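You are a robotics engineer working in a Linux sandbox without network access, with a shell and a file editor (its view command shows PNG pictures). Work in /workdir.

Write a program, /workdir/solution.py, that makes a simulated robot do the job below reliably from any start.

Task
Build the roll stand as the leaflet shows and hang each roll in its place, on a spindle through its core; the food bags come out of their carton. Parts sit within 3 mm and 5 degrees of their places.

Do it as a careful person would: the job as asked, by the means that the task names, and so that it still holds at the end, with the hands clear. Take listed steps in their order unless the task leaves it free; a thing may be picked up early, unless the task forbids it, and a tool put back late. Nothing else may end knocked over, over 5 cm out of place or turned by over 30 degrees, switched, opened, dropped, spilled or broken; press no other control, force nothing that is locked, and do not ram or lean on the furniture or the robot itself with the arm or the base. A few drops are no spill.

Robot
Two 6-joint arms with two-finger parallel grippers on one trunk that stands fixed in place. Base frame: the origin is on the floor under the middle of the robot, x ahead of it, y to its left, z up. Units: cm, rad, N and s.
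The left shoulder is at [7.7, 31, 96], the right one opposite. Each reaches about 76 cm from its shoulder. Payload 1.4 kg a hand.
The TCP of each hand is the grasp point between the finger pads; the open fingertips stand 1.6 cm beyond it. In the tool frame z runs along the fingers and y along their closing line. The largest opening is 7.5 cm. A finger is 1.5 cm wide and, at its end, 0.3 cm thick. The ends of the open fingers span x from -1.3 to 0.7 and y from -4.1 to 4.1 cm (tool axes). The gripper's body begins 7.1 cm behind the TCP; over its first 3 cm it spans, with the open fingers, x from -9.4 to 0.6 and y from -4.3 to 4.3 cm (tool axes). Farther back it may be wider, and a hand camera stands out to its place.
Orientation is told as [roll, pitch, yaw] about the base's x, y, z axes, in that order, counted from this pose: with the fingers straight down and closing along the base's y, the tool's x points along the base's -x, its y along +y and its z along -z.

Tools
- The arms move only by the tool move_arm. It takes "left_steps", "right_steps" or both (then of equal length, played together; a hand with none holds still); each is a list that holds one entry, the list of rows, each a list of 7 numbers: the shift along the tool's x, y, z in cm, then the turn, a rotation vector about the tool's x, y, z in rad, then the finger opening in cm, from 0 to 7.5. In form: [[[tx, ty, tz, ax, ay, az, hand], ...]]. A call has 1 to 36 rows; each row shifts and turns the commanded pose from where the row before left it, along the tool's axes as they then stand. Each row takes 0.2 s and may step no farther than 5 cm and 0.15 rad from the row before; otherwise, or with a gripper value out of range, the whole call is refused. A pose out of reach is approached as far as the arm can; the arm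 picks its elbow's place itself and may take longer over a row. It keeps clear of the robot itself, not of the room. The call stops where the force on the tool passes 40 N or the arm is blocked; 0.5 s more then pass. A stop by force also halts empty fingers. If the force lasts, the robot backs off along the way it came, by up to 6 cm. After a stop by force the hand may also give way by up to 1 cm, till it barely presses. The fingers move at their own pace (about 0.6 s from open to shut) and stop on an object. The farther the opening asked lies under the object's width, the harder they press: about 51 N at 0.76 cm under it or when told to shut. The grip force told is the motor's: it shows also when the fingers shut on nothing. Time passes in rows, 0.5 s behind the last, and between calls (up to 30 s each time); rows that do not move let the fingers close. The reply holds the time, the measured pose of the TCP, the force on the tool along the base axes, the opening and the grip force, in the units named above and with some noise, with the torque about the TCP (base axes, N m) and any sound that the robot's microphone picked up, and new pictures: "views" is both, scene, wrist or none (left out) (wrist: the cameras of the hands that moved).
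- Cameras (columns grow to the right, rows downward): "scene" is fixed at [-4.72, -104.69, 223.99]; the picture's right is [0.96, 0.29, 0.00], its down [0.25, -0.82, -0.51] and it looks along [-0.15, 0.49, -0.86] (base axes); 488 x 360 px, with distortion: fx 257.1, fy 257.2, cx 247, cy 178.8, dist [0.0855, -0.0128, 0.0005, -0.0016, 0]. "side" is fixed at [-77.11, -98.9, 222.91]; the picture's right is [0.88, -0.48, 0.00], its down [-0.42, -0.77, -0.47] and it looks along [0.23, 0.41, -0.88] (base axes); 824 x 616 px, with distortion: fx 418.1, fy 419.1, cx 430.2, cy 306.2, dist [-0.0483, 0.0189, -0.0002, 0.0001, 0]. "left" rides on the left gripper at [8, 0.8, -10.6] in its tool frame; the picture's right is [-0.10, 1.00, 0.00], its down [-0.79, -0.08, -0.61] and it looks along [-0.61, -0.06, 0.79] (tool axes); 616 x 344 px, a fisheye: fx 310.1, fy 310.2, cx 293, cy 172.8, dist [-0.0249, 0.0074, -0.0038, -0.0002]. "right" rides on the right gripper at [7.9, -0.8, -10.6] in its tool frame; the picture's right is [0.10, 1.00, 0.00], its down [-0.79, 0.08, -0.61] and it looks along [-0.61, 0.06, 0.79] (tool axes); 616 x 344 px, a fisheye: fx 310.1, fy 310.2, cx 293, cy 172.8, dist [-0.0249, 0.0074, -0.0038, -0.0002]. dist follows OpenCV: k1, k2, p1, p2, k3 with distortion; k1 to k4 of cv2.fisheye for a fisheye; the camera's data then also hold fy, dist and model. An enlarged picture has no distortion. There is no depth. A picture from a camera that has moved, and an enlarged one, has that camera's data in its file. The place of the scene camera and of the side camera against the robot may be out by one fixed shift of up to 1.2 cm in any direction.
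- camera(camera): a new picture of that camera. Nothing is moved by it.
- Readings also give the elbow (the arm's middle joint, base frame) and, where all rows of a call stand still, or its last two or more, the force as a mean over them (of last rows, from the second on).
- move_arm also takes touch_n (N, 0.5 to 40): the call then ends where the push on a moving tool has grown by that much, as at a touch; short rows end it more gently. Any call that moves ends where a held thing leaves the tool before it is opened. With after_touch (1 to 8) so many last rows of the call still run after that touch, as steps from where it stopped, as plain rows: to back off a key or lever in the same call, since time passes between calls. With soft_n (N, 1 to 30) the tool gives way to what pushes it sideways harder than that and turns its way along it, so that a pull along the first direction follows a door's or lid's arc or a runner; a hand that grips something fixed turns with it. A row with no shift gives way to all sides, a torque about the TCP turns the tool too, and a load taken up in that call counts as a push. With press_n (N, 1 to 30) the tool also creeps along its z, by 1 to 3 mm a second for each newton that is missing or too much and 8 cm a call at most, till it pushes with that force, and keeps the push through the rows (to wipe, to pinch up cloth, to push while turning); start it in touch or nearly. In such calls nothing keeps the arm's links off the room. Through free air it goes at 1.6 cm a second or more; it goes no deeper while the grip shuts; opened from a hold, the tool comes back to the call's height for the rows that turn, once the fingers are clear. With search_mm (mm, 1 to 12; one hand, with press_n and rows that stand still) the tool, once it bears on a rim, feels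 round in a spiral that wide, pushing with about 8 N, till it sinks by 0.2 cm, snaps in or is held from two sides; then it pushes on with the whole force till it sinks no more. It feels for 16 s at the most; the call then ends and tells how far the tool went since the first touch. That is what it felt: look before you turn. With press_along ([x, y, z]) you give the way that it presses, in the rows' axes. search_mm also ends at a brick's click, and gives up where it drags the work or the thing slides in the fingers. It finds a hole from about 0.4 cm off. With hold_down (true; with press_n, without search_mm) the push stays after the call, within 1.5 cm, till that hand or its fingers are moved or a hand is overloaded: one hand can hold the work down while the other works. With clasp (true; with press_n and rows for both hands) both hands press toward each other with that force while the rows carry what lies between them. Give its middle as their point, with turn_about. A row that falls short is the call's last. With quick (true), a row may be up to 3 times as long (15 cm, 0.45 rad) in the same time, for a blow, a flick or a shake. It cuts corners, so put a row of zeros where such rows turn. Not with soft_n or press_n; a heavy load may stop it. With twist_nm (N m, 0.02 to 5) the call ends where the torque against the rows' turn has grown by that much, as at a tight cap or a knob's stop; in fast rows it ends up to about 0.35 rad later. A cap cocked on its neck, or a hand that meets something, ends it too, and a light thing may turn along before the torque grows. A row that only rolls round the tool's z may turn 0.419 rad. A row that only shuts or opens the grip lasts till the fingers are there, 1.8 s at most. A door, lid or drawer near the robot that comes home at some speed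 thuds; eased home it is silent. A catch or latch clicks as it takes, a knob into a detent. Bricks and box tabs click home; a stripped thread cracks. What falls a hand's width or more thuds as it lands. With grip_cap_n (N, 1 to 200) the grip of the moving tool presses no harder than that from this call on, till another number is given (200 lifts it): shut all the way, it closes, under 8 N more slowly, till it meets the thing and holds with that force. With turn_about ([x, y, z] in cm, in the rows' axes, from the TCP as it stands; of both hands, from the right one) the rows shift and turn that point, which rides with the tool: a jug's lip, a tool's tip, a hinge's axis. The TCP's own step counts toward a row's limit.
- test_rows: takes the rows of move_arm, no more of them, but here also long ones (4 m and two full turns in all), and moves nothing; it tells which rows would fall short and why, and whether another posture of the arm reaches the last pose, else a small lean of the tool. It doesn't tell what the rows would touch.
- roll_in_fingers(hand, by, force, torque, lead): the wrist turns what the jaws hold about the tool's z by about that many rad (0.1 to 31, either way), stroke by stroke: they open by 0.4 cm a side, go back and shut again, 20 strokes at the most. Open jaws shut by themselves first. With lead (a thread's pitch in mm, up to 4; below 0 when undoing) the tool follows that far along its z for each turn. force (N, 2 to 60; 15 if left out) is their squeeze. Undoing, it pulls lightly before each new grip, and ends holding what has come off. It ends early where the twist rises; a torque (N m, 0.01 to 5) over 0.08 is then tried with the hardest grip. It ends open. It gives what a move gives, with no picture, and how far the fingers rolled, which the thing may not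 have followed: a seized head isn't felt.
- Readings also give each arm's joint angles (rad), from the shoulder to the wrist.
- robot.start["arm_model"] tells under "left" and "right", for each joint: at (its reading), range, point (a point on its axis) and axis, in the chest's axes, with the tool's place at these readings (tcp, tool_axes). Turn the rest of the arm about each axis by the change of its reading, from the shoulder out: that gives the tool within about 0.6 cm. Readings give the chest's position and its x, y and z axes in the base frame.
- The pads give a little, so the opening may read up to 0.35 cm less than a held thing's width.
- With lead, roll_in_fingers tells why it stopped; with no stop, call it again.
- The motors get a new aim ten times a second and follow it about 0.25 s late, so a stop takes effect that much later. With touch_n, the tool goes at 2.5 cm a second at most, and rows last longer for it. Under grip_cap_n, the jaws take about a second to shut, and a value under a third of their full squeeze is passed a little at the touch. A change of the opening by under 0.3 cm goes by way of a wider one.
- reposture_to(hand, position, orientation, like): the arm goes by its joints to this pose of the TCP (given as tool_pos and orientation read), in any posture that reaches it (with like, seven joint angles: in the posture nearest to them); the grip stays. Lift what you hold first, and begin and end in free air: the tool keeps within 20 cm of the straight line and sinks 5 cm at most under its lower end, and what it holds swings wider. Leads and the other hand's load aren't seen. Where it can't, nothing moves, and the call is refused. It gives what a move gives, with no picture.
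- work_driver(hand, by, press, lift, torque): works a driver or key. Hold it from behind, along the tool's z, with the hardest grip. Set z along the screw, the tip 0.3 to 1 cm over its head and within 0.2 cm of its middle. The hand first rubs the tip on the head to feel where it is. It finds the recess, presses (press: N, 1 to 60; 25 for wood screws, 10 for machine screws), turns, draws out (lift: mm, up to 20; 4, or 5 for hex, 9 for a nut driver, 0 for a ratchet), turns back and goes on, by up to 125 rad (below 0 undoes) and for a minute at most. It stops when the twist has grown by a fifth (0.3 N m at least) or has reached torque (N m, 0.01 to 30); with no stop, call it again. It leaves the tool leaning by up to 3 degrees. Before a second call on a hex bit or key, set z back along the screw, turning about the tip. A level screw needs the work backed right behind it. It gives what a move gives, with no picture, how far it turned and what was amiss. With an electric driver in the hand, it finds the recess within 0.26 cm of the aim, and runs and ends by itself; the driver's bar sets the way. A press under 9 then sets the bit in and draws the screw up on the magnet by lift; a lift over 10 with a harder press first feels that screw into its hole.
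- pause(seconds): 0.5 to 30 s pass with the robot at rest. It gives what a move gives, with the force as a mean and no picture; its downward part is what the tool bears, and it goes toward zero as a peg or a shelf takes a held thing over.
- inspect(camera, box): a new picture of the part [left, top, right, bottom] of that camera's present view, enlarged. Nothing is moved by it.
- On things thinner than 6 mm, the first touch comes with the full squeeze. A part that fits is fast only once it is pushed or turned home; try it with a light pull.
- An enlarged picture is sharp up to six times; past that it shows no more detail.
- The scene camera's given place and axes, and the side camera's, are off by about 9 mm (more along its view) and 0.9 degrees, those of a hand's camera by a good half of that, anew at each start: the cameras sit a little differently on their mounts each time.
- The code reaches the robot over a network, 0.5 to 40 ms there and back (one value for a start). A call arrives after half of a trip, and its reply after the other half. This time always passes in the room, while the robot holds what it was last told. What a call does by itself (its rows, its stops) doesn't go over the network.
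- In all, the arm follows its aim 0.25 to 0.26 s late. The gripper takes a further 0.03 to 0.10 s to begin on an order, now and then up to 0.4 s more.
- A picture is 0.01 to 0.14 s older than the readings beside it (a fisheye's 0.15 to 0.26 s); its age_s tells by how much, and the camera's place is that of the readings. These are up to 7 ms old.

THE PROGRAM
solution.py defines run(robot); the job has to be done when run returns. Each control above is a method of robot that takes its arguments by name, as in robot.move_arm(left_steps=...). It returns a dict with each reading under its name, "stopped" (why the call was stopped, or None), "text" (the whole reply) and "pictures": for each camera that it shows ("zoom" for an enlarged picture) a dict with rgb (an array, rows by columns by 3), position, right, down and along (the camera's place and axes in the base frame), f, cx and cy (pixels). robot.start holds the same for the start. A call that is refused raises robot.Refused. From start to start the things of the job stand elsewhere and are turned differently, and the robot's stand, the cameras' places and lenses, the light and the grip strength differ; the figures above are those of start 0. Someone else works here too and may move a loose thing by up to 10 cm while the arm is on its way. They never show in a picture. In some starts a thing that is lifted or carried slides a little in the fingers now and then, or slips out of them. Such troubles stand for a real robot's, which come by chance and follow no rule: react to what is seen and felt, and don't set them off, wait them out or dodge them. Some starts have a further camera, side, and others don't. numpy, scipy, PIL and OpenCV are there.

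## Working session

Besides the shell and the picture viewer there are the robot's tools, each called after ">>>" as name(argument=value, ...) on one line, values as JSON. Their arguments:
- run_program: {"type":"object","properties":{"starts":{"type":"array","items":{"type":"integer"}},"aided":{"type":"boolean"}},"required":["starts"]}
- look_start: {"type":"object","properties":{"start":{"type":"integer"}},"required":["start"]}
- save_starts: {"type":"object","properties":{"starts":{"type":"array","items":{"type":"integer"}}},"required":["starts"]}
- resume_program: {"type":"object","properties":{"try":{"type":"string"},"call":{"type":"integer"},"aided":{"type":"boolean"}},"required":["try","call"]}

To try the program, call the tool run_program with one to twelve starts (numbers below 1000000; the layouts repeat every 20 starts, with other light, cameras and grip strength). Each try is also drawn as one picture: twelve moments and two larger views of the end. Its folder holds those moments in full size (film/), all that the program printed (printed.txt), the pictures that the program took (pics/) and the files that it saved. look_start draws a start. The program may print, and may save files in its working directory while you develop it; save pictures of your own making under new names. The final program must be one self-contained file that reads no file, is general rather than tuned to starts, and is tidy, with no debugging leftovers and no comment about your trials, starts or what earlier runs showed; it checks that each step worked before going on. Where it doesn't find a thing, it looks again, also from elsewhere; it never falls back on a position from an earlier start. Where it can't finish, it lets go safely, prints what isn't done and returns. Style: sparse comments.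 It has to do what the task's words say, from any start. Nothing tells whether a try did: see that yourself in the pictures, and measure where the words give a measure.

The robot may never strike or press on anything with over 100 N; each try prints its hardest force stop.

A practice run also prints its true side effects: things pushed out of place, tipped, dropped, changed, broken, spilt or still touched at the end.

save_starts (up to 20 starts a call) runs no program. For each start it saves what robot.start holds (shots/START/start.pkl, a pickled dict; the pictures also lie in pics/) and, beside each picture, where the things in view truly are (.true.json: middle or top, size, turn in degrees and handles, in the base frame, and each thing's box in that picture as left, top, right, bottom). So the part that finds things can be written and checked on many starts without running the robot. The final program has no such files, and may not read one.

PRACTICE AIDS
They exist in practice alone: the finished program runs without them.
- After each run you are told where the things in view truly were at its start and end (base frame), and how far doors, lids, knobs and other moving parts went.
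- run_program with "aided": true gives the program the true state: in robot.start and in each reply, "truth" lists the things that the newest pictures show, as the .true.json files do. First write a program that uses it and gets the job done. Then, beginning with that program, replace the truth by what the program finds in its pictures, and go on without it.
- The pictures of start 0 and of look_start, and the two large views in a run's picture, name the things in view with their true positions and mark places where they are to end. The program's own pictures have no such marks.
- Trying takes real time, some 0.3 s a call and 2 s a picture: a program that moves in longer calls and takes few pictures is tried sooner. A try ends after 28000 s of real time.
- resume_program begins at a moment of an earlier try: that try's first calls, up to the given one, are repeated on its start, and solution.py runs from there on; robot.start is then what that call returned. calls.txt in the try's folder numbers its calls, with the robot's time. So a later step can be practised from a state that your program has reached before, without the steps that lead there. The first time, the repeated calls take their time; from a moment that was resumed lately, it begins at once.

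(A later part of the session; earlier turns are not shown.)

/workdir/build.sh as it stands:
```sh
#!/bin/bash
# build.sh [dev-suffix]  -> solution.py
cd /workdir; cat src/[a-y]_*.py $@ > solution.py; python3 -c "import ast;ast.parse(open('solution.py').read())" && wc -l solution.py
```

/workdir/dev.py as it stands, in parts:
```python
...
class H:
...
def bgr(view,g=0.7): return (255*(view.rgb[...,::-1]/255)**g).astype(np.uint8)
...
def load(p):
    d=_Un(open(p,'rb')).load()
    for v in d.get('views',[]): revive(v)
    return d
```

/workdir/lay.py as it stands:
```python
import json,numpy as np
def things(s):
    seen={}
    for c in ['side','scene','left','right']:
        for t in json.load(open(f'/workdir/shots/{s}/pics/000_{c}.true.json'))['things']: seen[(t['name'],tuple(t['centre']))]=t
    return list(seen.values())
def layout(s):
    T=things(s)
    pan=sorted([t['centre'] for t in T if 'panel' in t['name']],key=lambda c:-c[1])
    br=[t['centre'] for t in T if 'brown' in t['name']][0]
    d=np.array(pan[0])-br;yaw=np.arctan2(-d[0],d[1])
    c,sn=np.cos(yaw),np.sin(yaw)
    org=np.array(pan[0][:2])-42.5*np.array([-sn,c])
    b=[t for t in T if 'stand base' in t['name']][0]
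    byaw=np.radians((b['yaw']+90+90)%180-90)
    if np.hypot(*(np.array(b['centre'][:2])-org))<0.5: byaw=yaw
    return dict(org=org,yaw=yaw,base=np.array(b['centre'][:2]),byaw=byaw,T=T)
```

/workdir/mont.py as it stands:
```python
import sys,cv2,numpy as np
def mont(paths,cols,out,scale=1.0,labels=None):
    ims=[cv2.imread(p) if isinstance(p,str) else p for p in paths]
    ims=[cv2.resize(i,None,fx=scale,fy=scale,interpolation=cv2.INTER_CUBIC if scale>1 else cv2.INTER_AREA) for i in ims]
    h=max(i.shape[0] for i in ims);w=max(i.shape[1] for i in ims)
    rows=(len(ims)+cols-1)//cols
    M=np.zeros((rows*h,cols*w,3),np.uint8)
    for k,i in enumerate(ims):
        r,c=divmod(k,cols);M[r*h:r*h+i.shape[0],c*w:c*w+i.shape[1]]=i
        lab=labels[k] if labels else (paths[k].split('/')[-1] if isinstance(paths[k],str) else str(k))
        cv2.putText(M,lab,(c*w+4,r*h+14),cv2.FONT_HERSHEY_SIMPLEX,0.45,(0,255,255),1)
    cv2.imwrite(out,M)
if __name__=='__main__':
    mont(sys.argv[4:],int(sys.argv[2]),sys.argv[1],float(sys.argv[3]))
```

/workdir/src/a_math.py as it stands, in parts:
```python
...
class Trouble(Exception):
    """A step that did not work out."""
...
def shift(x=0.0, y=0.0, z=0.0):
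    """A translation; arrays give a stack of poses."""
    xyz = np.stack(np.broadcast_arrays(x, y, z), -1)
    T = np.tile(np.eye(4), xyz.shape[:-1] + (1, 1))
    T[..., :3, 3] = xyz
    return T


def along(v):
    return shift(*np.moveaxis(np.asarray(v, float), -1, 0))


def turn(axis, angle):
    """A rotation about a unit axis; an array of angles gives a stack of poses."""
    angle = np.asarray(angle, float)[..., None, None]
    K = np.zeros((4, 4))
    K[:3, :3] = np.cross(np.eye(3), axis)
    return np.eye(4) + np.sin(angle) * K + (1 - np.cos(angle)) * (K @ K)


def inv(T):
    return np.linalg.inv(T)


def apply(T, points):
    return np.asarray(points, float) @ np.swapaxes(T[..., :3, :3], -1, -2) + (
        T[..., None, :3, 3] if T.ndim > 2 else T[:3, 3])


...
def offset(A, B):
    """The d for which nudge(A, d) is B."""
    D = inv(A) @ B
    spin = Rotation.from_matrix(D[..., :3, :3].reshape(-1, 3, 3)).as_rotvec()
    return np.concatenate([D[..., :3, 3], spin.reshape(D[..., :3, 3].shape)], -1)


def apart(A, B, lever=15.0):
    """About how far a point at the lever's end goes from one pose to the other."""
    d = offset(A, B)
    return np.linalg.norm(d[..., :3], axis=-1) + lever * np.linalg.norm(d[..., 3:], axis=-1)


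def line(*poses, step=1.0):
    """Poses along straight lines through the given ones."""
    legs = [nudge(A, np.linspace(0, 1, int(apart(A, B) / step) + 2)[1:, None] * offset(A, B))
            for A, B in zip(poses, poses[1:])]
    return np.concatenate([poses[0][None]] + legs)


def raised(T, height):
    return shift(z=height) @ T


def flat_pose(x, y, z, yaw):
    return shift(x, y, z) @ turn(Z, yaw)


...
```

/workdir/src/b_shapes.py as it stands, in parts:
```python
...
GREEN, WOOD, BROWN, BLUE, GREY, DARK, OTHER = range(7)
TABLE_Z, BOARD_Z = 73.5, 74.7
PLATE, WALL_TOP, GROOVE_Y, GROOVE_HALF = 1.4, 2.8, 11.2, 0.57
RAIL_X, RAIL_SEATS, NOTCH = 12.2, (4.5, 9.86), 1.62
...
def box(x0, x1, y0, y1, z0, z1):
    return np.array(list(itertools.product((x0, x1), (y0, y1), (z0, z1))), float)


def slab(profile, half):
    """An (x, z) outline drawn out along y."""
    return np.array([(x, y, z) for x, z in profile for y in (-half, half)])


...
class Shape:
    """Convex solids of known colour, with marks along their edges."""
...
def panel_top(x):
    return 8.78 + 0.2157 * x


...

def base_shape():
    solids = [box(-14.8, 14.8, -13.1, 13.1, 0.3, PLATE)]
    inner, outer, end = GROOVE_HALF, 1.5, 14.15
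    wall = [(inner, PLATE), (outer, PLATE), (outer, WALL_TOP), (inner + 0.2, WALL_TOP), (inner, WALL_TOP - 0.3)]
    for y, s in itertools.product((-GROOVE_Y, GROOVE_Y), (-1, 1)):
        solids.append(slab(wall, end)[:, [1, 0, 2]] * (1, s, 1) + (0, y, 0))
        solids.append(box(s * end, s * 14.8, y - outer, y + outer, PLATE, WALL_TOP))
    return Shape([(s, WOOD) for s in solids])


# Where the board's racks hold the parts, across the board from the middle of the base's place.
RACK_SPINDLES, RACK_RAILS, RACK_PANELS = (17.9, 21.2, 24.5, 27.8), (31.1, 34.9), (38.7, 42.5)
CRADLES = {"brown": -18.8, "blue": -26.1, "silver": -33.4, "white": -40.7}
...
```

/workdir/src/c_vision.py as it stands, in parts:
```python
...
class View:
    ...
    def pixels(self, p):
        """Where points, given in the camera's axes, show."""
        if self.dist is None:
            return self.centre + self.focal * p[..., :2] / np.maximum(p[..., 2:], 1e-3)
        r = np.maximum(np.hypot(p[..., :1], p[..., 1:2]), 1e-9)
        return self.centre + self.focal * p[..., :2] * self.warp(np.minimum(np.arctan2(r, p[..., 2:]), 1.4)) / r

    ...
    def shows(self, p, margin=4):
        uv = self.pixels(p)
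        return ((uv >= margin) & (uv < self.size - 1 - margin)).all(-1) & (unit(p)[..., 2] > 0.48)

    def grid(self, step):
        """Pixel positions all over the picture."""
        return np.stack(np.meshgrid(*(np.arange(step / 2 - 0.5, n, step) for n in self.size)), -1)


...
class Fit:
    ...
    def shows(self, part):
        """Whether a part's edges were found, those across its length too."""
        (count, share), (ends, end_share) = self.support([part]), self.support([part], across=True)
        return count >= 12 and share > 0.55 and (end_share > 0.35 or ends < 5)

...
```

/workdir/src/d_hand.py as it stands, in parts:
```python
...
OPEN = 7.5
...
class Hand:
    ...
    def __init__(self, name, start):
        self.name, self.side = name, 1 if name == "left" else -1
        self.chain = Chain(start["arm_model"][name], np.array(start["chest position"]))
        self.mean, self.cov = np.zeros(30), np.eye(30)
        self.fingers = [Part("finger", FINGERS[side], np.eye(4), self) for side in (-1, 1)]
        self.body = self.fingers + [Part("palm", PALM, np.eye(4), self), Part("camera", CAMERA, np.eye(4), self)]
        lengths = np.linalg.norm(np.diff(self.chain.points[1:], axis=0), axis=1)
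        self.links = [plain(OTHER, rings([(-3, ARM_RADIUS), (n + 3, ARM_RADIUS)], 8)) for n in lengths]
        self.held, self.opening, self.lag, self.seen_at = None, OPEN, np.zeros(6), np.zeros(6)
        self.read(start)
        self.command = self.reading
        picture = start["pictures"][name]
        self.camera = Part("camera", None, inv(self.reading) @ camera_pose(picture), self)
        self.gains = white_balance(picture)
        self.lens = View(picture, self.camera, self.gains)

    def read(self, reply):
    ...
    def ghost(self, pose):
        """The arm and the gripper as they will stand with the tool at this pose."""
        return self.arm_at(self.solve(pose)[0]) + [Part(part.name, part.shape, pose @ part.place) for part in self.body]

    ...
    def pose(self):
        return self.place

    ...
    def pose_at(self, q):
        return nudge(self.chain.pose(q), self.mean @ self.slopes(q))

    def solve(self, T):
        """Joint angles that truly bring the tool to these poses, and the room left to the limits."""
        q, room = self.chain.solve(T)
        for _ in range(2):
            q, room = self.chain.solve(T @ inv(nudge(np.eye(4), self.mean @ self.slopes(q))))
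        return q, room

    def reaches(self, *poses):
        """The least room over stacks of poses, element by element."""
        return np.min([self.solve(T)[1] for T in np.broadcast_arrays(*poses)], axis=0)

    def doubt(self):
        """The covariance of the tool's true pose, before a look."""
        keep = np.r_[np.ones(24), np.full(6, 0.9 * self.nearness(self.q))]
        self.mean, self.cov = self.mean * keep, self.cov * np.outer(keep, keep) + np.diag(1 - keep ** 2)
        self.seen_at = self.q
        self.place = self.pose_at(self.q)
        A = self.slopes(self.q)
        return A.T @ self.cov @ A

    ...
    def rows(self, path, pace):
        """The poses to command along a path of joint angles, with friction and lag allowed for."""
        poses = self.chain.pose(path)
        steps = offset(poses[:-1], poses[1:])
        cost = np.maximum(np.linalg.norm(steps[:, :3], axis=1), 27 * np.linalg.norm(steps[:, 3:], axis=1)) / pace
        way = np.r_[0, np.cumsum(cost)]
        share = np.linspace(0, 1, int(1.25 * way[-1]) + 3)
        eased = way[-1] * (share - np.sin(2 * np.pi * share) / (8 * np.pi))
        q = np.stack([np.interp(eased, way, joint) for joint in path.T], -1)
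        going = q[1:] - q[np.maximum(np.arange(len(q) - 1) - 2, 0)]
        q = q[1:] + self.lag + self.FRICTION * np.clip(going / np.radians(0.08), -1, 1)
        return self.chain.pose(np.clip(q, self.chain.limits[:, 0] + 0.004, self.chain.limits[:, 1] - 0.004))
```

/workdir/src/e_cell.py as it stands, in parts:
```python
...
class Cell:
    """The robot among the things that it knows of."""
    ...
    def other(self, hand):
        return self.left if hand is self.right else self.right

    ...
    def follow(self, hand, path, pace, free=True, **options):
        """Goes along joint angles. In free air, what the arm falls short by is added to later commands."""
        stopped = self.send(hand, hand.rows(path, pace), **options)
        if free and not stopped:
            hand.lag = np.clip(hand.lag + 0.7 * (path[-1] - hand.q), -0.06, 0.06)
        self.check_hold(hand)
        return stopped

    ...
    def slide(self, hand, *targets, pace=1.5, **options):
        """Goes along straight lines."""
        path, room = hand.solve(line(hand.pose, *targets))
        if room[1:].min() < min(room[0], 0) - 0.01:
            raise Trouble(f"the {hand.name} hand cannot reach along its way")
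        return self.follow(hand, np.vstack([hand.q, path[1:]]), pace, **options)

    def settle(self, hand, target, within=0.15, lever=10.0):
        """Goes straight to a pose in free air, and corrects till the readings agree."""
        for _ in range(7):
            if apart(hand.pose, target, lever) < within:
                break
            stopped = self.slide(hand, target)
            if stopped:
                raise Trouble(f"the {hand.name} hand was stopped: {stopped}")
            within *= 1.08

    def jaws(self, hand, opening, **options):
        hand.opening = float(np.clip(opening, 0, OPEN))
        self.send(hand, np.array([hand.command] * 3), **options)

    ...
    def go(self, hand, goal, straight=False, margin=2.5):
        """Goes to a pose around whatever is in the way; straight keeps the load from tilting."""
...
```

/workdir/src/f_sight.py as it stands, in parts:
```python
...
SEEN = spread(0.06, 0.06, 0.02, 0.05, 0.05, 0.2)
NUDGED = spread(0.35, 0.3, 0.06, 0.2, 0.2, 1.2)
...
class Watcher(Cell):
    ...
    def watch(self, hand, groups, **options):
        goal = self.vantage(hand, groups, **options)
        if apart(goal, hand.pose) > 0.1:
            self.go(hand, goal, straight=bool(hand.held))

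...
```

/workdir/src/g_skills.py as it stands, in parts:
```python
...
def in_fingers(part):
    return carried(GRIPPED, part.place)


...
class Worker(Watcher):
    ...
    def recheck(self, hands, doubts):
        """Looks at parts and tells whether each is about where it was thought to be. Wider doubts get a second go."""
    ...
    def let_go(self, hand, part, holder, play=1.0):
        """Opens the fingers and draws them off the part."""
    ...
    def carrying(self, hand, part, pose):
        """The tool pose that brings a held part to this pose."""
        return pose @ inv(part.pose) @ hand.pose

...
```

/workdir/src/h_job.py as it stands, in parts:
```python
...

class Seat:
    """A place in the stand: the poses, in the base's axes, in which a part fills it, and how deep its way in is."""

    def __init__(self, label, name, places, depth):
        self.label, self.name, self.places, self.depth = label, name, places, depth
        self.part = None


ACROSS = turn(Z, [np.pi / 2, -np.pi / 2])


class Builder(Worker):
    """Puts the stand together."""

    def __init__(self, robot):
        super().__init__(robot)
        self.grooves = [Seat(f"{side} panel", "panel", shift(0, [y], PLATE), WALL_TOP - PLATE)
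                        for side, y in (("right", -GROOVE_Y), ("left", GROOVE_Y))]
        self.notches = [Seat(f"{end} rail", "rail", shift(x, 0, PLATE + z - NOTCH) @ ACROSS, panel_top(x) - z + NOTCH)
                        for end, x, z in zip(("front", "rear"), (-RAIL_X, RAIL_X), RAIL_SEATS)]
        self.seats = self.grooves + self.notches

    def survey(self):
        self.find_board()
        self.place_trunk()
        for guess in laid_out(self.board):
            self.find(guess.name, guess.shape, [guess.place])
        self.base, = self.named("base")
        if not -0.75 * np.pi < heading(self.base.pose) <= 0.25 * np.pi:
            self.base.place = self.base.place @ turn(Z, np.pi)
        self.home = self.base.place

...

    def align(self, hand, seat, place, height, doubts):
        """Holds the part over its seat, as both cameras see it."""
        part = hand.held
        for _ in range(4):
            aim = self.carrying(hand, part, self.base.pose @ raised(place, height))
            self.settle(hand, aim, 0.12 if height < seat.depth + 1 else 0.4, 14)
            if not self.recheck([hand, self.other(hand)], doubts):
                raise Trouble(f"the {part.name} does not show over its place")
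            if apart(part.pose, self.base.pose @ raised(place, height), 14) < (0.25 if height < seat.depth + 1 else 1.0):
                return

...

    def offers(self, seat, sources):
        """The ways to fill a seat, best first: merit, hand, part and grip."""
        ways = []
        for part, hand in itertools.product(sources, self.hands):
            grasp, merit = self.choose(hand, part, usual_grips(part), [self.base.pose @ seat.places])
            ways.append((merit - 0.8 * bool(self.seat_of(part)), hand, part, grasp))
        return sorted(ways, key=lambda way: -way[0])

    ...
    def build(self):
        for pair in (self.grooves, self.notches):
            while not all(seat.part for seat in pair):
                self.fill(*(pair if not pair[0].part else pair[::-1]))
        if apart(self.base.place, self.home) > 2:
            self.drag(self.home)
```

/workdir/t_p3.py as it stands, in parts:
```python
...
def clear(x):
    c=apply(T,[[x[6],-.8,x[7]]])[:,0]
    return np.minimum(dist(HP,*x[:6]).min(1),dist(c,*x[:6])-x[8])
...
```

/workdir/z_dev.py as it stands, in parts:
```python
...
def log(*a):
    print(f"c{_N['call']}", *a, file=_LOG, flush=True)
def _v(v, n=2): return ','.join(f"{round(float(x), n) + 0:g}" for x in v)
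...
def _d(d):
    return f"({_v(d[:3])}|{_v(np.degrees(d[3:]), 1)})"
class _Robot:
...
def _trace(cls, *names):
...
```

View /workdir/v/a.png

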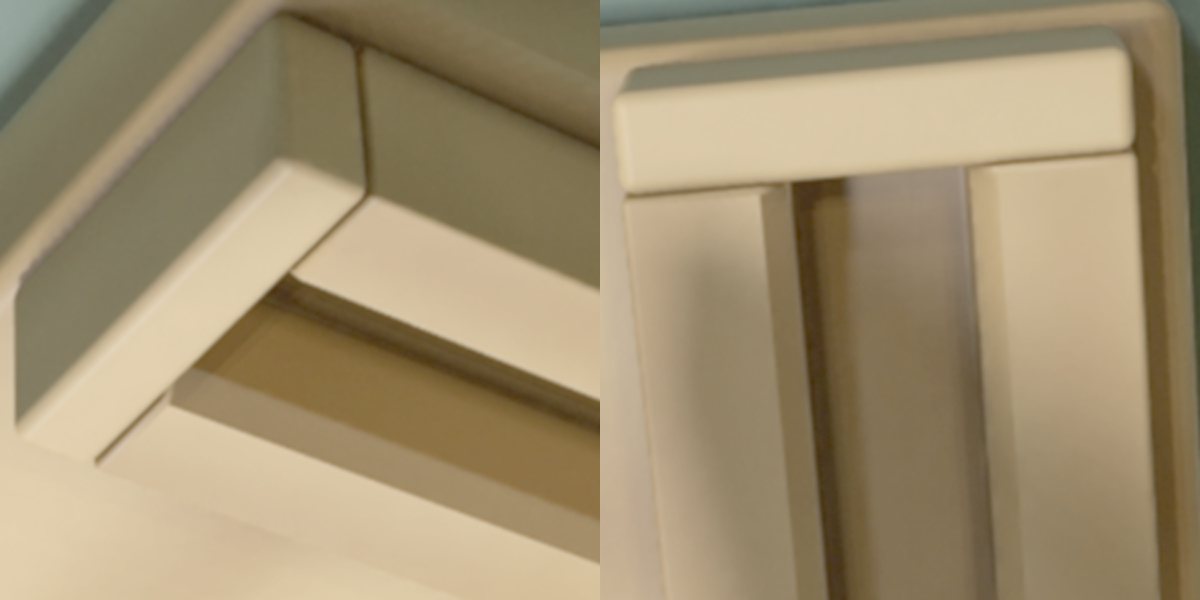

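```bash
cd /workdir
python3 - <<'E'
p='src/b_shapes.py';s=open(p).read()
s=s.replace("PLATE, WALL_TOP, GROOVE_Y, GROOVE_HALF = 1.4, 2.8, 11.2, 0.57","FLOOR, WALL_TOP, GROOVE_Y = 1.8, 2.8, 11.2")
a=s.index('def base_shape');b=s.index("# Where the board's racks")
s=s[:a]+'''def base_shape():
    plate, inner, outer, end = 1.55, 0.54, 1.48, 14.2
    solids = [box(-14.76, 14.76, -13.06, 13.06, 0.25, plate)]
    wall = [(inner, plate), (outer, plate), (outer, WALL_TOP), (inner + 0.18, WALL_TOP), (inner, WALL_TOP - 0.2)]
    for y, s in itertools.product((-GROOVE_Y, GROOVE_Y), (-1, 1)):
        solids.append(slab(wall, end)[:, [1, 0, 2]] * (1, s, 1) + (0, y, 0))
        solids.append(box(s * end, s * 14.76, y - outer, y + outer, plate, WALL_TOP))
    solids += [box(-end, end, y - inner, y + inner, plate, FLOOR) for y in (-GROOVE_Y, GROOVE_Y)]
    return Shape([(s, WOOD) for s in solids])


'''+s[b:]
open(p,'w').write(s)
p='src/e_cell.py';s=open(p).read()
a=s.index('    def settle(');b=s.index('    def jaws(')
s=s[:a]+'''    def settle(self, hand, target, within=0.15, lever=10.0, way=-Z):
        """Goes to a pose in free air till the readings agree. Each go has a run-up, so that friction acts alike."""
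        goal, before = hand.solve(np.array([target, along(-way) @ target]))[0]
        before = goal + np.copysign(np.maximum(abs(before - goal), hand.FRICTION), before - goal)
        for attempt in range(5):
            if apart(hand.pose, target, lever) < within * 1.15 ** attempt:
                return
            stopped = self.follow(hand, np.vstack([hand.way_to(hand.pose_at(before)), goal]), 0.8)
            if stopped:
                raise Trouble(f"the {hand.name} hand was stopped: {stopped}")

'''+s[b:]
s=s.replace('''        path, room = hand.solve(line(hand.pose, *targets))
        if room[1:].min() < min(room[0], 0) - 0.01:
            raise Trouble(f"the {hand.name} hand cannot reach along its way")
        return self.follow(hand, np.vstack([hand.q, path[1:]]), pace, **options)''','''        return self.follow(hand, hand.way_to(*targets), pace, **options)''')
open(p,'w').write(s)
p='src/d_hand.py';s=open(p).read()
s=s.replace('''    def doubt(self):
        """The covariance of the tool''','''    def way_to(self, *poses):
        """Joint angles along straight lines from here through these poses."""
        path, room = self.solve(line(self.pose, *poses))
        if room[1:].min() < min(room[0], 0) - 0.03:
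            raise Trouble(f"the {self.name} hand cannot reach along its way")
        return np.vstack([self.q, path[1:]])

    def doubt(self):
        """The covariance of the tool''')
s=s.replace('''        going = q[1:] - q[np.maximum(np.arange(len(q) - 1) - 2, 0)]
        q = q[1:] + self.lag + self.FRICTION * np.clip(going / np.radians(0.08), -1, 1)
        return self.chain.pose(np.clip(q,''','''        drags = []
        for step in np.diff(q, axis=0):
            self.drag = np.clip(self.drag + 4 * step, -self.FRICTION, self.FRICTION)
            drags.append(self.drag)
        q = q[1:] + self.lag + drags
        return self.chain.pose(np.clip(q,''')
s=s.replace("self.held, self.opening, self.lag, self.seen_at = None, OPEN, np.zeros(6), np.zeros(6)","self.held, self.opening = None, OPEN\n        self.lag, self.drag, self.seen_at = np.zeros((3, 6))")
open(p,'w').write(s)
p='src/h_job.py';s=open(p).read()
s=s.replace("PLATE","FLOOR")
a=s.index('class Seat');b=s.index('ACROSS =')
s=s[:a]+'''class Seat:
    """A place in the stand, with the poses in the base's axes in which a part fills it.

    The part's ends, at the lever from its middle, meet the joint at the entry's height, and all of it is clear at depth.
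    """

    def __init__(self, label, name, places, lever, entry, depth):
        self.label, self.name, self.places = label, name, places
        self.lever, self.entry, self.depth = lever, entry, depth
        self.part = None

    def tilted(self, first, second, x=0.0, first_y=0.0, second_y=0.0):
        """Poses beside the seated one, from the heights and sideways shifts of the part's -x end and +x end."""
        return (shift(x, (first_y + second_y) / 2, (first + second) / 2)
                @ turn(Z, (second_y - first_y) / (2 * self.lever)) @ turn(Y, (first - second) / (2 * self.lever)))

    def way_in(self):
        """One end feels its way in with a sideways sweep, then the other."""
        t = np.linspace(0, 1, 121)
        first = self.entry + np.interp(t, (0, 0.15, 0.5, 0.7), (0.45, -0.4, -0.55, -0.7))
        second = self.entry + np.interp(t, (0, 0.15, 0.5, 0.7, 1), (1.5, 0.65, 0.5, -0.4, -0.6))
        early, late = (np.interp(t, (a, a + 0.05, a + 0.15, a + 0.35), (0, 1, 1, 0)) for a in (0.13, 0.65))
        sweep = 0.4 * np.sin(2 * np.pi * t / 0.15)
        if self.name == "panel":
            x = np.interp(t, (0.4, 0.55, 1), (0.45, -0.15, 0))
        else:
            x = 0.35 * (early + 0.5 * late) * np.sin(2 * np.pi * t / 0.1)
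        return self.tilted(first, second, x, early * sweep, (early + late) * sweep)


'''+s[b:]
s=s.replace('shift(0, [y], FLOOR), WALL_TOP - FLOOR)','shift(0, [y], FLOOR), 14, 1.0, 1.0)')
s=s.replace('@ ACROSS, panel_top(x) - z + NOTCH)','@ ACROSS, GROOVE_Y, NOTCH, 3.4)')
a=s.index('    def align(');b=s.index('    def offers(')
s=s[:a]+'''    def align(self, hand, place, within, doubts):
        """Holds the part at this pose in the base's axes, as both cameras see it."""
        part = hand.held
        for _ in range(3):
            self.settle(hand, self.carrying(hand, part, self.base.pose @ place), within, 14)
            if not self.recheck([hand, self.other(hand)], doubts):
                raise Trouble(f"the {part.name} does not show over its place")
            if apart(part.pose, self.base.pose @ place, 14) < 2 * within:
                return

    def insert(self, hand, seat):
        part, observer, way = hand.held, self.other(hand), seat.way_in()
        tools = self.carrying(hand, part, self.base.pose @ seat.places)
        place = seat.places[hand.reaches(tools, raised(tools, seat.depth + 3)).argmax()]
        self.go(hand, self.carrying(hand, part, self.base.pose @ raised(place, seat.depth + 3)), straight=True)
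        x, z = grid((10.5, 12, 13.5), (-1, 1, 3))
        mouth = np.c_[x, 0 * x, z + seat.entry]
        self.watch(observer, [apply(self.base.pose @ place, mouth * (side, 1, 1) + (0, y, 0))
                              for side in (-1, 1) for y in (-0.6, 0.6)], span=(22, 36), steep=0.35,
                   avoid=hand.ghost(self.carrying(hand, part, self.base.pose @ place)))
        doubts = {part: in_fingers(part), self.base: NUDGED}
        for aside in (0, 0.1, -0.1, 0.25, -0.25):
            aim = place @ shift(y=aside)
            self.align(hand, raised(aim @ way[0], seat.depth - seat.entry + 1.5), 0.5, doubts)
            self.align(hand, raised(aim @ way[0], seat.depth - seat.entry), 0.2, {part: 0.25 * doubts[part], self.base: 4 * SEEN})
            if self.enter(hand, seat, aim, doubts):
                self.let_go(hand, part, self.base)
                part.place, part.doubt, seat.part = place, None, part
                return
            self.slide(hand, raised(hand.pose, seat.depth + 1))
        raise Trouble(f"the {seat.label} does not go in")

    def enter(self, hand, seat, place, doubts):
        """Works the held part into its seat, and tells whether it is home."""
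        part, hands = hand.held, [hand, self.other(hand)]

        def height():
            self.recheck(hands, doubts)
            miss = offset(self.base.pose @ place, part.pose)
            return miss[2] + seat.lever * abs(miss[4]) if np.hypot(*miss[:2]) < 0.7 else np.inf

        self.slide(hand, *self.carrying(hand, part, self.base.pose @ place @ seat.way_in()), pace=0.22, free=False)
        if height() > seat.entry - 0.15:
            return False
        for push in (0.5, 1.2):
            t = np.linspace(0, 1, 25)
            z = np.interp(t, (0, 0.7), (seat.entry - 0.6, -push))
            way = seat.tilted(z, z, 0, *[0.15 * np.sin(4 * np.pi * t)] * 2)
            self.slide(hand, *self.carrying(hand, part, self.base.pose @ place @ way), pace=0.3, free=False)
            if height() < 0.35:
                return True
        return False

'''+s[b:]
open(p,'w').write(s)
E
cat > z_ins.py <<'E'
KEEP=False
class Done(Exception): pass
_trace(Builder,'go','park','watch','slide','settle','close_on','take','let_go','insert','align','drag','fill','recheck')
_fo=Cell.follow
def _f(self,hand,path,*a,**k):
    r=_fo(self,hand,path,*a,**k);log('  follow err deg',_v(np.degrees(hand.q-path[-1])),'lag',_v(np.degrees(hand.lag)),_d(offset(hand.pose_at(path[-1]),hand.pose)));return r
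Cell.follow=_f
_rc=Builder.recheck;_M=[]
def _r(self,hands,doubts):
    r=_rc(self,hands,doubts)
    if 'place' in _N: _M.append(_d(offset(self.base.pose@_N['place'],_N['part'].pose)))
    return r
Builder.recheck=_r
def _exp(self,hand,seat,place,doubts,_e=Builder.enter):
    part=hand.held;_N.update(place=place,part=part);way=seat.way_in()
    offs=[(0,0,0),(0,0.3,0),(0.35,0,0),(0,-0.3,0),(-0.35,0,0),(0,0,0.02),(0,0,-0.02),(0,0.5,0),(0,-0.5,0)] if seat.label in('right panel','front rail') else []
    for off in offs:
        P=place@flat_pose(off[0],off[1],0,off[2])
        self.align(hand,raised(P@way[0],seat.depth-seat.entry),0.2,{part:in_fingers(part),self.base:4*SEEN});_M.clear()
        ok=_e(self,hand,seat,P,doubts)
        log('EXP',seat.name,off,ok,*_M)
        self.slide(hand,raised(hand.pose,seat.depth+1.5));self.recheck([hand,self.other(hand)],doubts)
    self.align(hand,raised(place@way[0],seat.depth-seat.entry),0.2,{part:in_fingers(part),self.base:4*SEEN});_M.clear()
    ok=_e(self,hand,seat,place,doubts);log('EXP',seat.label,ok,*_M);del _N['place']
    return ok
Builder.enter=_exp
def run(robot):
    c=Builder(_Robot(robot))
    try:
        c.survey();c.build()
    except Done: pass
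    except Exception as e: log(traceback.format_exc());print(repr(e))
    print([s.label for s in c.seats if s.part],_N['call'],_N['t'],round(time.time()-_T0))
E
./build.sh z_dev.py z_ins.py
```

```text
1823 solution.py
```

>>> run_program(starts=[1,3])

```text
start 1: the program ran to its end; ended at 763 s after 291 calls; force stops 0; side effects: none; picture: runs/020_start1/film.png
truly, at the start (base frame, cm): roll stand base middle [42.8, 6.2, 76.1], turned -87.0 degrees; slotted side panel middle [40.6, 48.6, 80.9], turned 3.0 degrees; notched tie rail middle [41.0, 41.0, 77.1], turned 3.0 degrees; slotted side panel middle [40.8, 44.8, 80.9], turned 3.0 degrees; notched tie rail middle [41.2, 37.2, 77.1], turned 3.0 degrees; roll spindle middle [41.4, 33.9, 76.5], turned 3.0 degrees; white food bag roll middle [39.4, -34.8, 77.0], turned 3.0 degrees; roll spindle middle [41.5, 30.6, 76.5], turned 3.0 degrees; blue cling film roll middle [44.1, -19.9, 76.5], turned 3.0 degrees; roll spindle middle [41.7, 27.3, 76.5], turned 3.0 degrees; brown baking paper roll middle [43.7, -12.6, 76.9], turned 3.0 degrees; roll spindle middle [41.9, 24.0, 76.5], turned 3.0 degrees; silver foil roll middle [39.7, -27.4, 76.5], turned 2.0 degrees; green parts board middle [53.3, 6.7, 75.1], turned -87.0 degrees; opened carton middle [45.1, -34.5, 78.3], turned -87.0 degrees
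truly, at the end (base frame, cm): roll stand base middle [42.8, 6.1, 76.1], turned -87.0 degrees; slotted side panel middle [42.3, 17.3, 82.4], turned 3.0 degrees; notched tie rail middle [55.0, 6.8, 86.3], turned -87.0 degrees; slotted side panel middle [43.5, -5.0, 82.4], turned 3.0 degrees; notched tie rail middle [30.7, 5.5, 80.9], turned -87.0 degrees; roll spindle middle [41.4, 33.9, 76.5], turned 3.0 degrees; white food bag roll middle [39.4, -34.8, 77.0], turned 3.0 degrees; roll spindle middle [41.5, 30.6, 76.5], turned 3.0 degrees; blue cling film roll middle [44.1, -19.9, 76.5], turned 3.0 degrees; roll spindle middle [41.7, 27.3, 76.5], turned 3.0 degrees; brown baking paper roll middle [43.8, -12.6, 76.9], turned 3.0 degrees; roll spindle middle [41.9, 24.0, 76.5], turned 3.0 degrees; silver foil roll middle [39.7, -27.4, 76.5], turned 2.0 degrees; green parts board middle [53.3, 6.7, 75.1], turned -87.0 degrees; roll stand leaflet middle [72.3, -14.4, 88.0], turned -87.0 degrees; opened carton middle [45.1, -34.5, 78.3], turned -87.0 degrees
['right panel', 'left panel', 'front rail', 'rear rail'] 291 762.5 1083

start 3: the program ran to its end; ended at 934 s after 363 calls; force stops 0; side effects: rs rail0 is still touched; picture: runs/020_start3/film.png
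truly, at the start (base frame, cm): roll stand base middle [51.7, 2.3, 76.1], turned -88.0 degrees; slotted side panel middle [49.9, 44.8, 80.9], turned 2.0 degrees; notched tie rail middle [50.2, 37.2, 77.1], turned 2.0 degrees; slotted side panel middle [50.1, 41.0, 80.9], turned 2.0 degrees; notched tie rail middle [50.4, 33.4, 77.1], turned 2.0 degrees; roll spindle middle [50.5, 30.1, 76.5], turned 2.0 degrees; white food bag roll middle [48.0, -38.6, 77.0], turned 2.0 degrees; roll spindle middle [50.7, 26.8, 76.5], turned 2.0 degrees; blue cling film roll middle [52.8, -23.7, 76.5], turned 2.0 degrees; roll spindle middle [50.8, 23.5, 76.5], turned 2.0 degrees; brown baking paper roll middle [52.5, -16.4, 76.9], turned 2.0 degrees; roll spindle middle [51.0, 20.2, 76.5], turned 2.0 degrees; silver foil roll middle [53.1, -31.0, 76.5], turned 2.0 degrees; opened carton middle [53.7, -38.3, 78.3], turned -88.0 degrees; green parts board middle [62.2, 2.8, 75.1], turned -88.0 degrees
truly, at the end (base frame, cm): roll stand base middle [47.5, 1.8, 76.1], turned -81.0 degrees; slotted side panel middle [46.0, 12.4, 82.4], turned 8.0 degrees; notched tie rail middle [59.4, 3.4, 91.8], turned -82.0 degrees; slotted side panel middle [49.1, -9.2, 82.4], turned 9.0 degrees; notched tie rail middle [34.4, -0.4, 80.1], turned -88.0 degrees; roll spindle middle [50.5, 30.1, 76.5], turned 2.0 degrees; white food bag roll middle [48.0, -38.6, 77.0], turned 2.0 degrees; roll spindle middle [50.7, 26.8, 76.5], turned 2.0 degrees; blue cling film roll middle [52.8, -23.7, 76.5], turned 2.0 degrees; roll spindle middle [50.8, 23.5, 76.5], turned 2.0 degrees; brown baking paper roll middle [52.5, -16.4, 76.9], turned 2.0 degrees; roll spindle middle [51.0, 20.2, 76.5], turned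 2.0 degrees; silver foil roll middle [53.1, -31.0, 76.5], turned 2.0 degrees; green parts board middle [62.2, 2.8, 75.1], turned -88.0 degrees; roll stand leaflet middle [81.0, -18.4, 88.0], turned -88.0 degrees; opened carton middle [53.7, -38.3, 78.3], turned -88.0 degrees
Trouble('the rear rail does not go in')
['right panel', 'left panel', 'front rail'] 363 934.2 1319
```

```bash
cd /workdir && grep -h EXP runs/020*/log.txt | sed -E 's/ EXP //' | cut -c1-200; grep -h -E "reply|!!" runs/020*/log.txt | cut -c1-200
```

```text
c40panel (0, 0, 0) True (-0.05,0.03,0.39|0.5,-0.3,0.1) (0.1,0.05,-0.05|0.3,-0.2,0.1)
c51panel (0, 0.3, 0) True (0,0.23,0.44|0.3,-0.2,0.1) (0.14,0.18,-0.09|-0.4,-0.3,0.2)
c64panel (0.35, 0, 0) False (0.21,0.05,0.69|0.5,-0.5,-0.2) (0.21,0.05,0.69|0.7,-0.5,-0.2) (0.2,0.08,0.65|0.6,-0.6,-0.2)
c72panel (0, -0.3, 0) False (0.01,-0.49,0.92|-0.1,-0.3,-0.1)
c82panel (-0.35, 0, 0) True (-0.04,0.14,0.49|0.3,-0.8,0) (-0.08,0.1,-0.03|0.1,-0.1,0.2)
c89panel (0, 0, 0.02) False (-0.09,-0.27,0.92|-0.6,-0.1,1)
c98panel (0, 0, -0.02) False (0.21,-0.28,0.98|-1,-0.3,-1.3)
c105panel (0, 0.5, 0) False (0,-0.05,0.91|-2.6,-0.1,-0.6)
c113panel (0, -0.5, 0) False (0.06,-0.15,0.85|2.3,-0.1,0.1)
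c124right panel True (0.12,0.13,0.5|0.4,-0.2,0.4) (0.14,0.14,-0.07|-0.1,-0.2,0.3)
c149left panel True (-0.12,0.07,0.25|0.3,-0.3,-0.1) (0.07,0.03,-0.08|0,-0.5,0.1)
c174rail (0, 0, 0) True (-0.26,0.09,0.82|0.4,-0.5,-0.1) (-0.08,0.06,-0.06|0.1,-0.4,-0.2)
c184rail (0, 0.3, 0) True (-0.23,0.11,0.73|-0.7,-0.5,-0.1) (-0.18,0.07,-0.06|-1.2,-0.4,-0.1)
c193rail (0.35, 0, 0) False (-0.22,0.13,1.19|0.4,1.5,-0.1)
c200rail (0, -0.3, 0) False (-0.1,-0.03,1.62|0.5,6.2,0.1)
c210rail (-0.35, 0, 0) False (0.34,0.23,3.05|-0.1,-5.5,-0.9)
c218rail (0, 0, 0.02) False (0.38,0.05,1.75|-0.4,-5.3,0.5)
c227rail (0, 0, -0.02) False (0.46,0.14,3.08|0.3,-4.9,-1.4)
c236rail (0, 0.5, 0) False (0.31,0.65,2.33|0.5,-2.5,-0.1)
c247rail (0, -0.5, 0) False (0.08,-0.3,1.44|0.2,0.1,0.1) (0.02,-0.3,1.17|0.3,1.3,-0.1) (0.05,-0.24,1.16|0.4,1,0)
c259front rail True (-0.01,-0.02,0.87|0,-0.6,-0.4) (0.14,-0.01,0.44|-0.5,-2.4,-0.2) (-0.12,0.11,-0.07|0.3,-0.2,-0.2)
c289rear rail True (-0.04,0.06,0.95|0.4,-0.4,0) (-0.02,0.06,0.04|0.5,-0.3,0)
c44panel (0, 0, 0) False (0.16,-0.41,1.03|-1.2,-0.2,-0.3)
c51panel (0, 0.3, 0) False (0.13,0.08,0.81|-0.3,-0.5,0)
c59panel (0.35, 0, 0) False (0.32,0.03,0.7|0.1,-1.1,0)
c70panel (0, -0.3, 0) False (0.22,-0.64,0.95|-0.9,0,-0.2)
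c81panel (-0.35, 0, 0) False (-0.05,0.02,0.64|0.1,-1,0.2)
c92panel (0, 0, 0.02) False (0.24,-0.28,0.98|-0.7,0,0.8)
c99panel (0, 0, -0.02) False (0.16,-0.02,0.81|-0.7,-1,-0.5)
c108panel (0, 0.5, 0) False (-0.1,0.14,0.89|-0.7,0.5,-0.2)
c116panel (0, -0.5, 0) False (0.14,-0.86,0.92|-0.3,-0.1,-0.2)
c126right panel True (-0.05,0.01,0.49|-0.1,-0.5,0.1) (-0.02,-0.03,-0.04|-0.2,-0.2,0)
c155left panel True (0.09,0.04,0.66|-0.3,-0.5,-0.1) (0.11,0.03,-0.05|-0.2,-0.1,0)
c182rail (0, 0, 0) True (-0.1,0.07,1.12|0.3,-0.9,-0.2) (-0.01,0.08,-0.02|0.3,-0.3,-0.2)
c193rail (0, 0.3, 0) True (-0.2,0.11,0.88|-0.6,-0.1,-0.1) (-0.08,0.09,0|-0.7,-0.4,0)
c203rail (0.35, 0, 0) True (0.05,0.02,1.06|-0.6,-0.2,0.3) (-0.08,0.04,0.03|-0.3,-0.1,0.1)
c213rail (0, -0.3, 0) True (-0.08,-0.08,1.03|0,-0.4,0) (-0.09,-0.06,0|-0.2,-0.6,-0.3)
c222rail (-0.35, 0, 0) True (-0.1,0.07,1.14|-0.2,-1.1,0) (-0.1,0.07,0.12|0,-0.8,0)
c229rail (0, 0, 0.02) False (0.1,0.2,1.5|-0.1,-1.6,1.1)
c238rail (0, 0, -0.02) False (-0.07,0.15,1.51|0.4,0.9,-0.7)
c246rail (0, 0.5, 0) False (0.03,0.63,1.82|-0.1,-0.3,0.3)
c261rail (0, -0.5, 0) False (-0.12,-0.3,1.44|0.3,-0.2,0.4) (-0.1,-0.11,0.73|1.1,3.4,0.7) (0.21,-0.01,0.63|1,3.2,0.6)
c271front rail True (-0.07,-0.01,0.99|0,-0.5,0.2) (-0.03,0.06,-0.03|-0.2,-0.3,-0.1)
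c309rear rail False (0.19,0.13,1.88|0.6,-1.1,-0.1)
c323rear rail False (0.23,0.02,1.87|0.1,-0.7,-0.1)
c334rear rail False (0.2,0.17,1.89|1.1,-0.9,-0.2)
c347rear rail False (0.55,0.24,3.6|1,-0.7,0.4)
c362rear rail False (0.24,0.21,1.85|0.5,-0.4,0.4)
c363   !! insert the rear rail does not go in
c363   !! fill the rear rail does not go in
```

```bash
cd /workdir
cat > t_cam.py <<'E'
from dev import *
import glob
ims=[]
for f in sorted(glob.glob('runs/013_start*/fit0[3-9]*.pkl')):
    d=load(f);H=[m for m in d['doubts'] if isinstance(m,Hand)]
    if len(H)<2: continue
    for v,h in zip(d['views'],H[::-1]):
        p=apply(inv(v.pose),h.camera.pose[:3,3])
        if not v.shows(p,35): continue
        key=(inv(h.camera.pose)@v.pose)[:3,3]
        if any(np.linalg.norm(key-k)<4 for k,_ in ims): continue
        u=v.pixels(p);S=4;x0,y0=(u-(45,35)).astype(int).clip(0);im=cv2.resize(bgr(v,.5)[y0:y0+70,x0:x0+90],None,fx=S,fy=S,interpolation=cv2.INTER_CUBIC)
        B=box(-1.3,1.3,-1.3,1.3,-2.3,0)
        for i in range(8):
            for j in (1,2,4):
                if i&j==0:
                    a,b=((v.pixels(apply(inv(v.pose)@h.camera.pose,B[[i,i|j]]))-(x0,y0)+.5)*S).astype(int);cv2.line(im,tuple(a),tuple(b),(0,0,255),1)
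        ims.append((key,im));print(f,h.name,key,h.camera.place[:3,3])
mont([i for _,i in ims[:8]],4,'v/a.png')
E
python3 t_cam.py
```

```text
runs/013_start1/fit033.pkl left [-24.94   5.02  10.98] [ 6.45  0.28 -8.98]
runs/013_start1/fit042.pkl left [-25.09   9.17   9.38] [ 6.45  0.28 -8.98]
runs/013_start1/fit044.pkl left [-23.88   0.78  -1.74] [ 6.45  0.28 -8.98]
runs/013_start3/fit033.pkl left [-23.5    8.25  17.76] [  7.79   0.34 -10.73]
```

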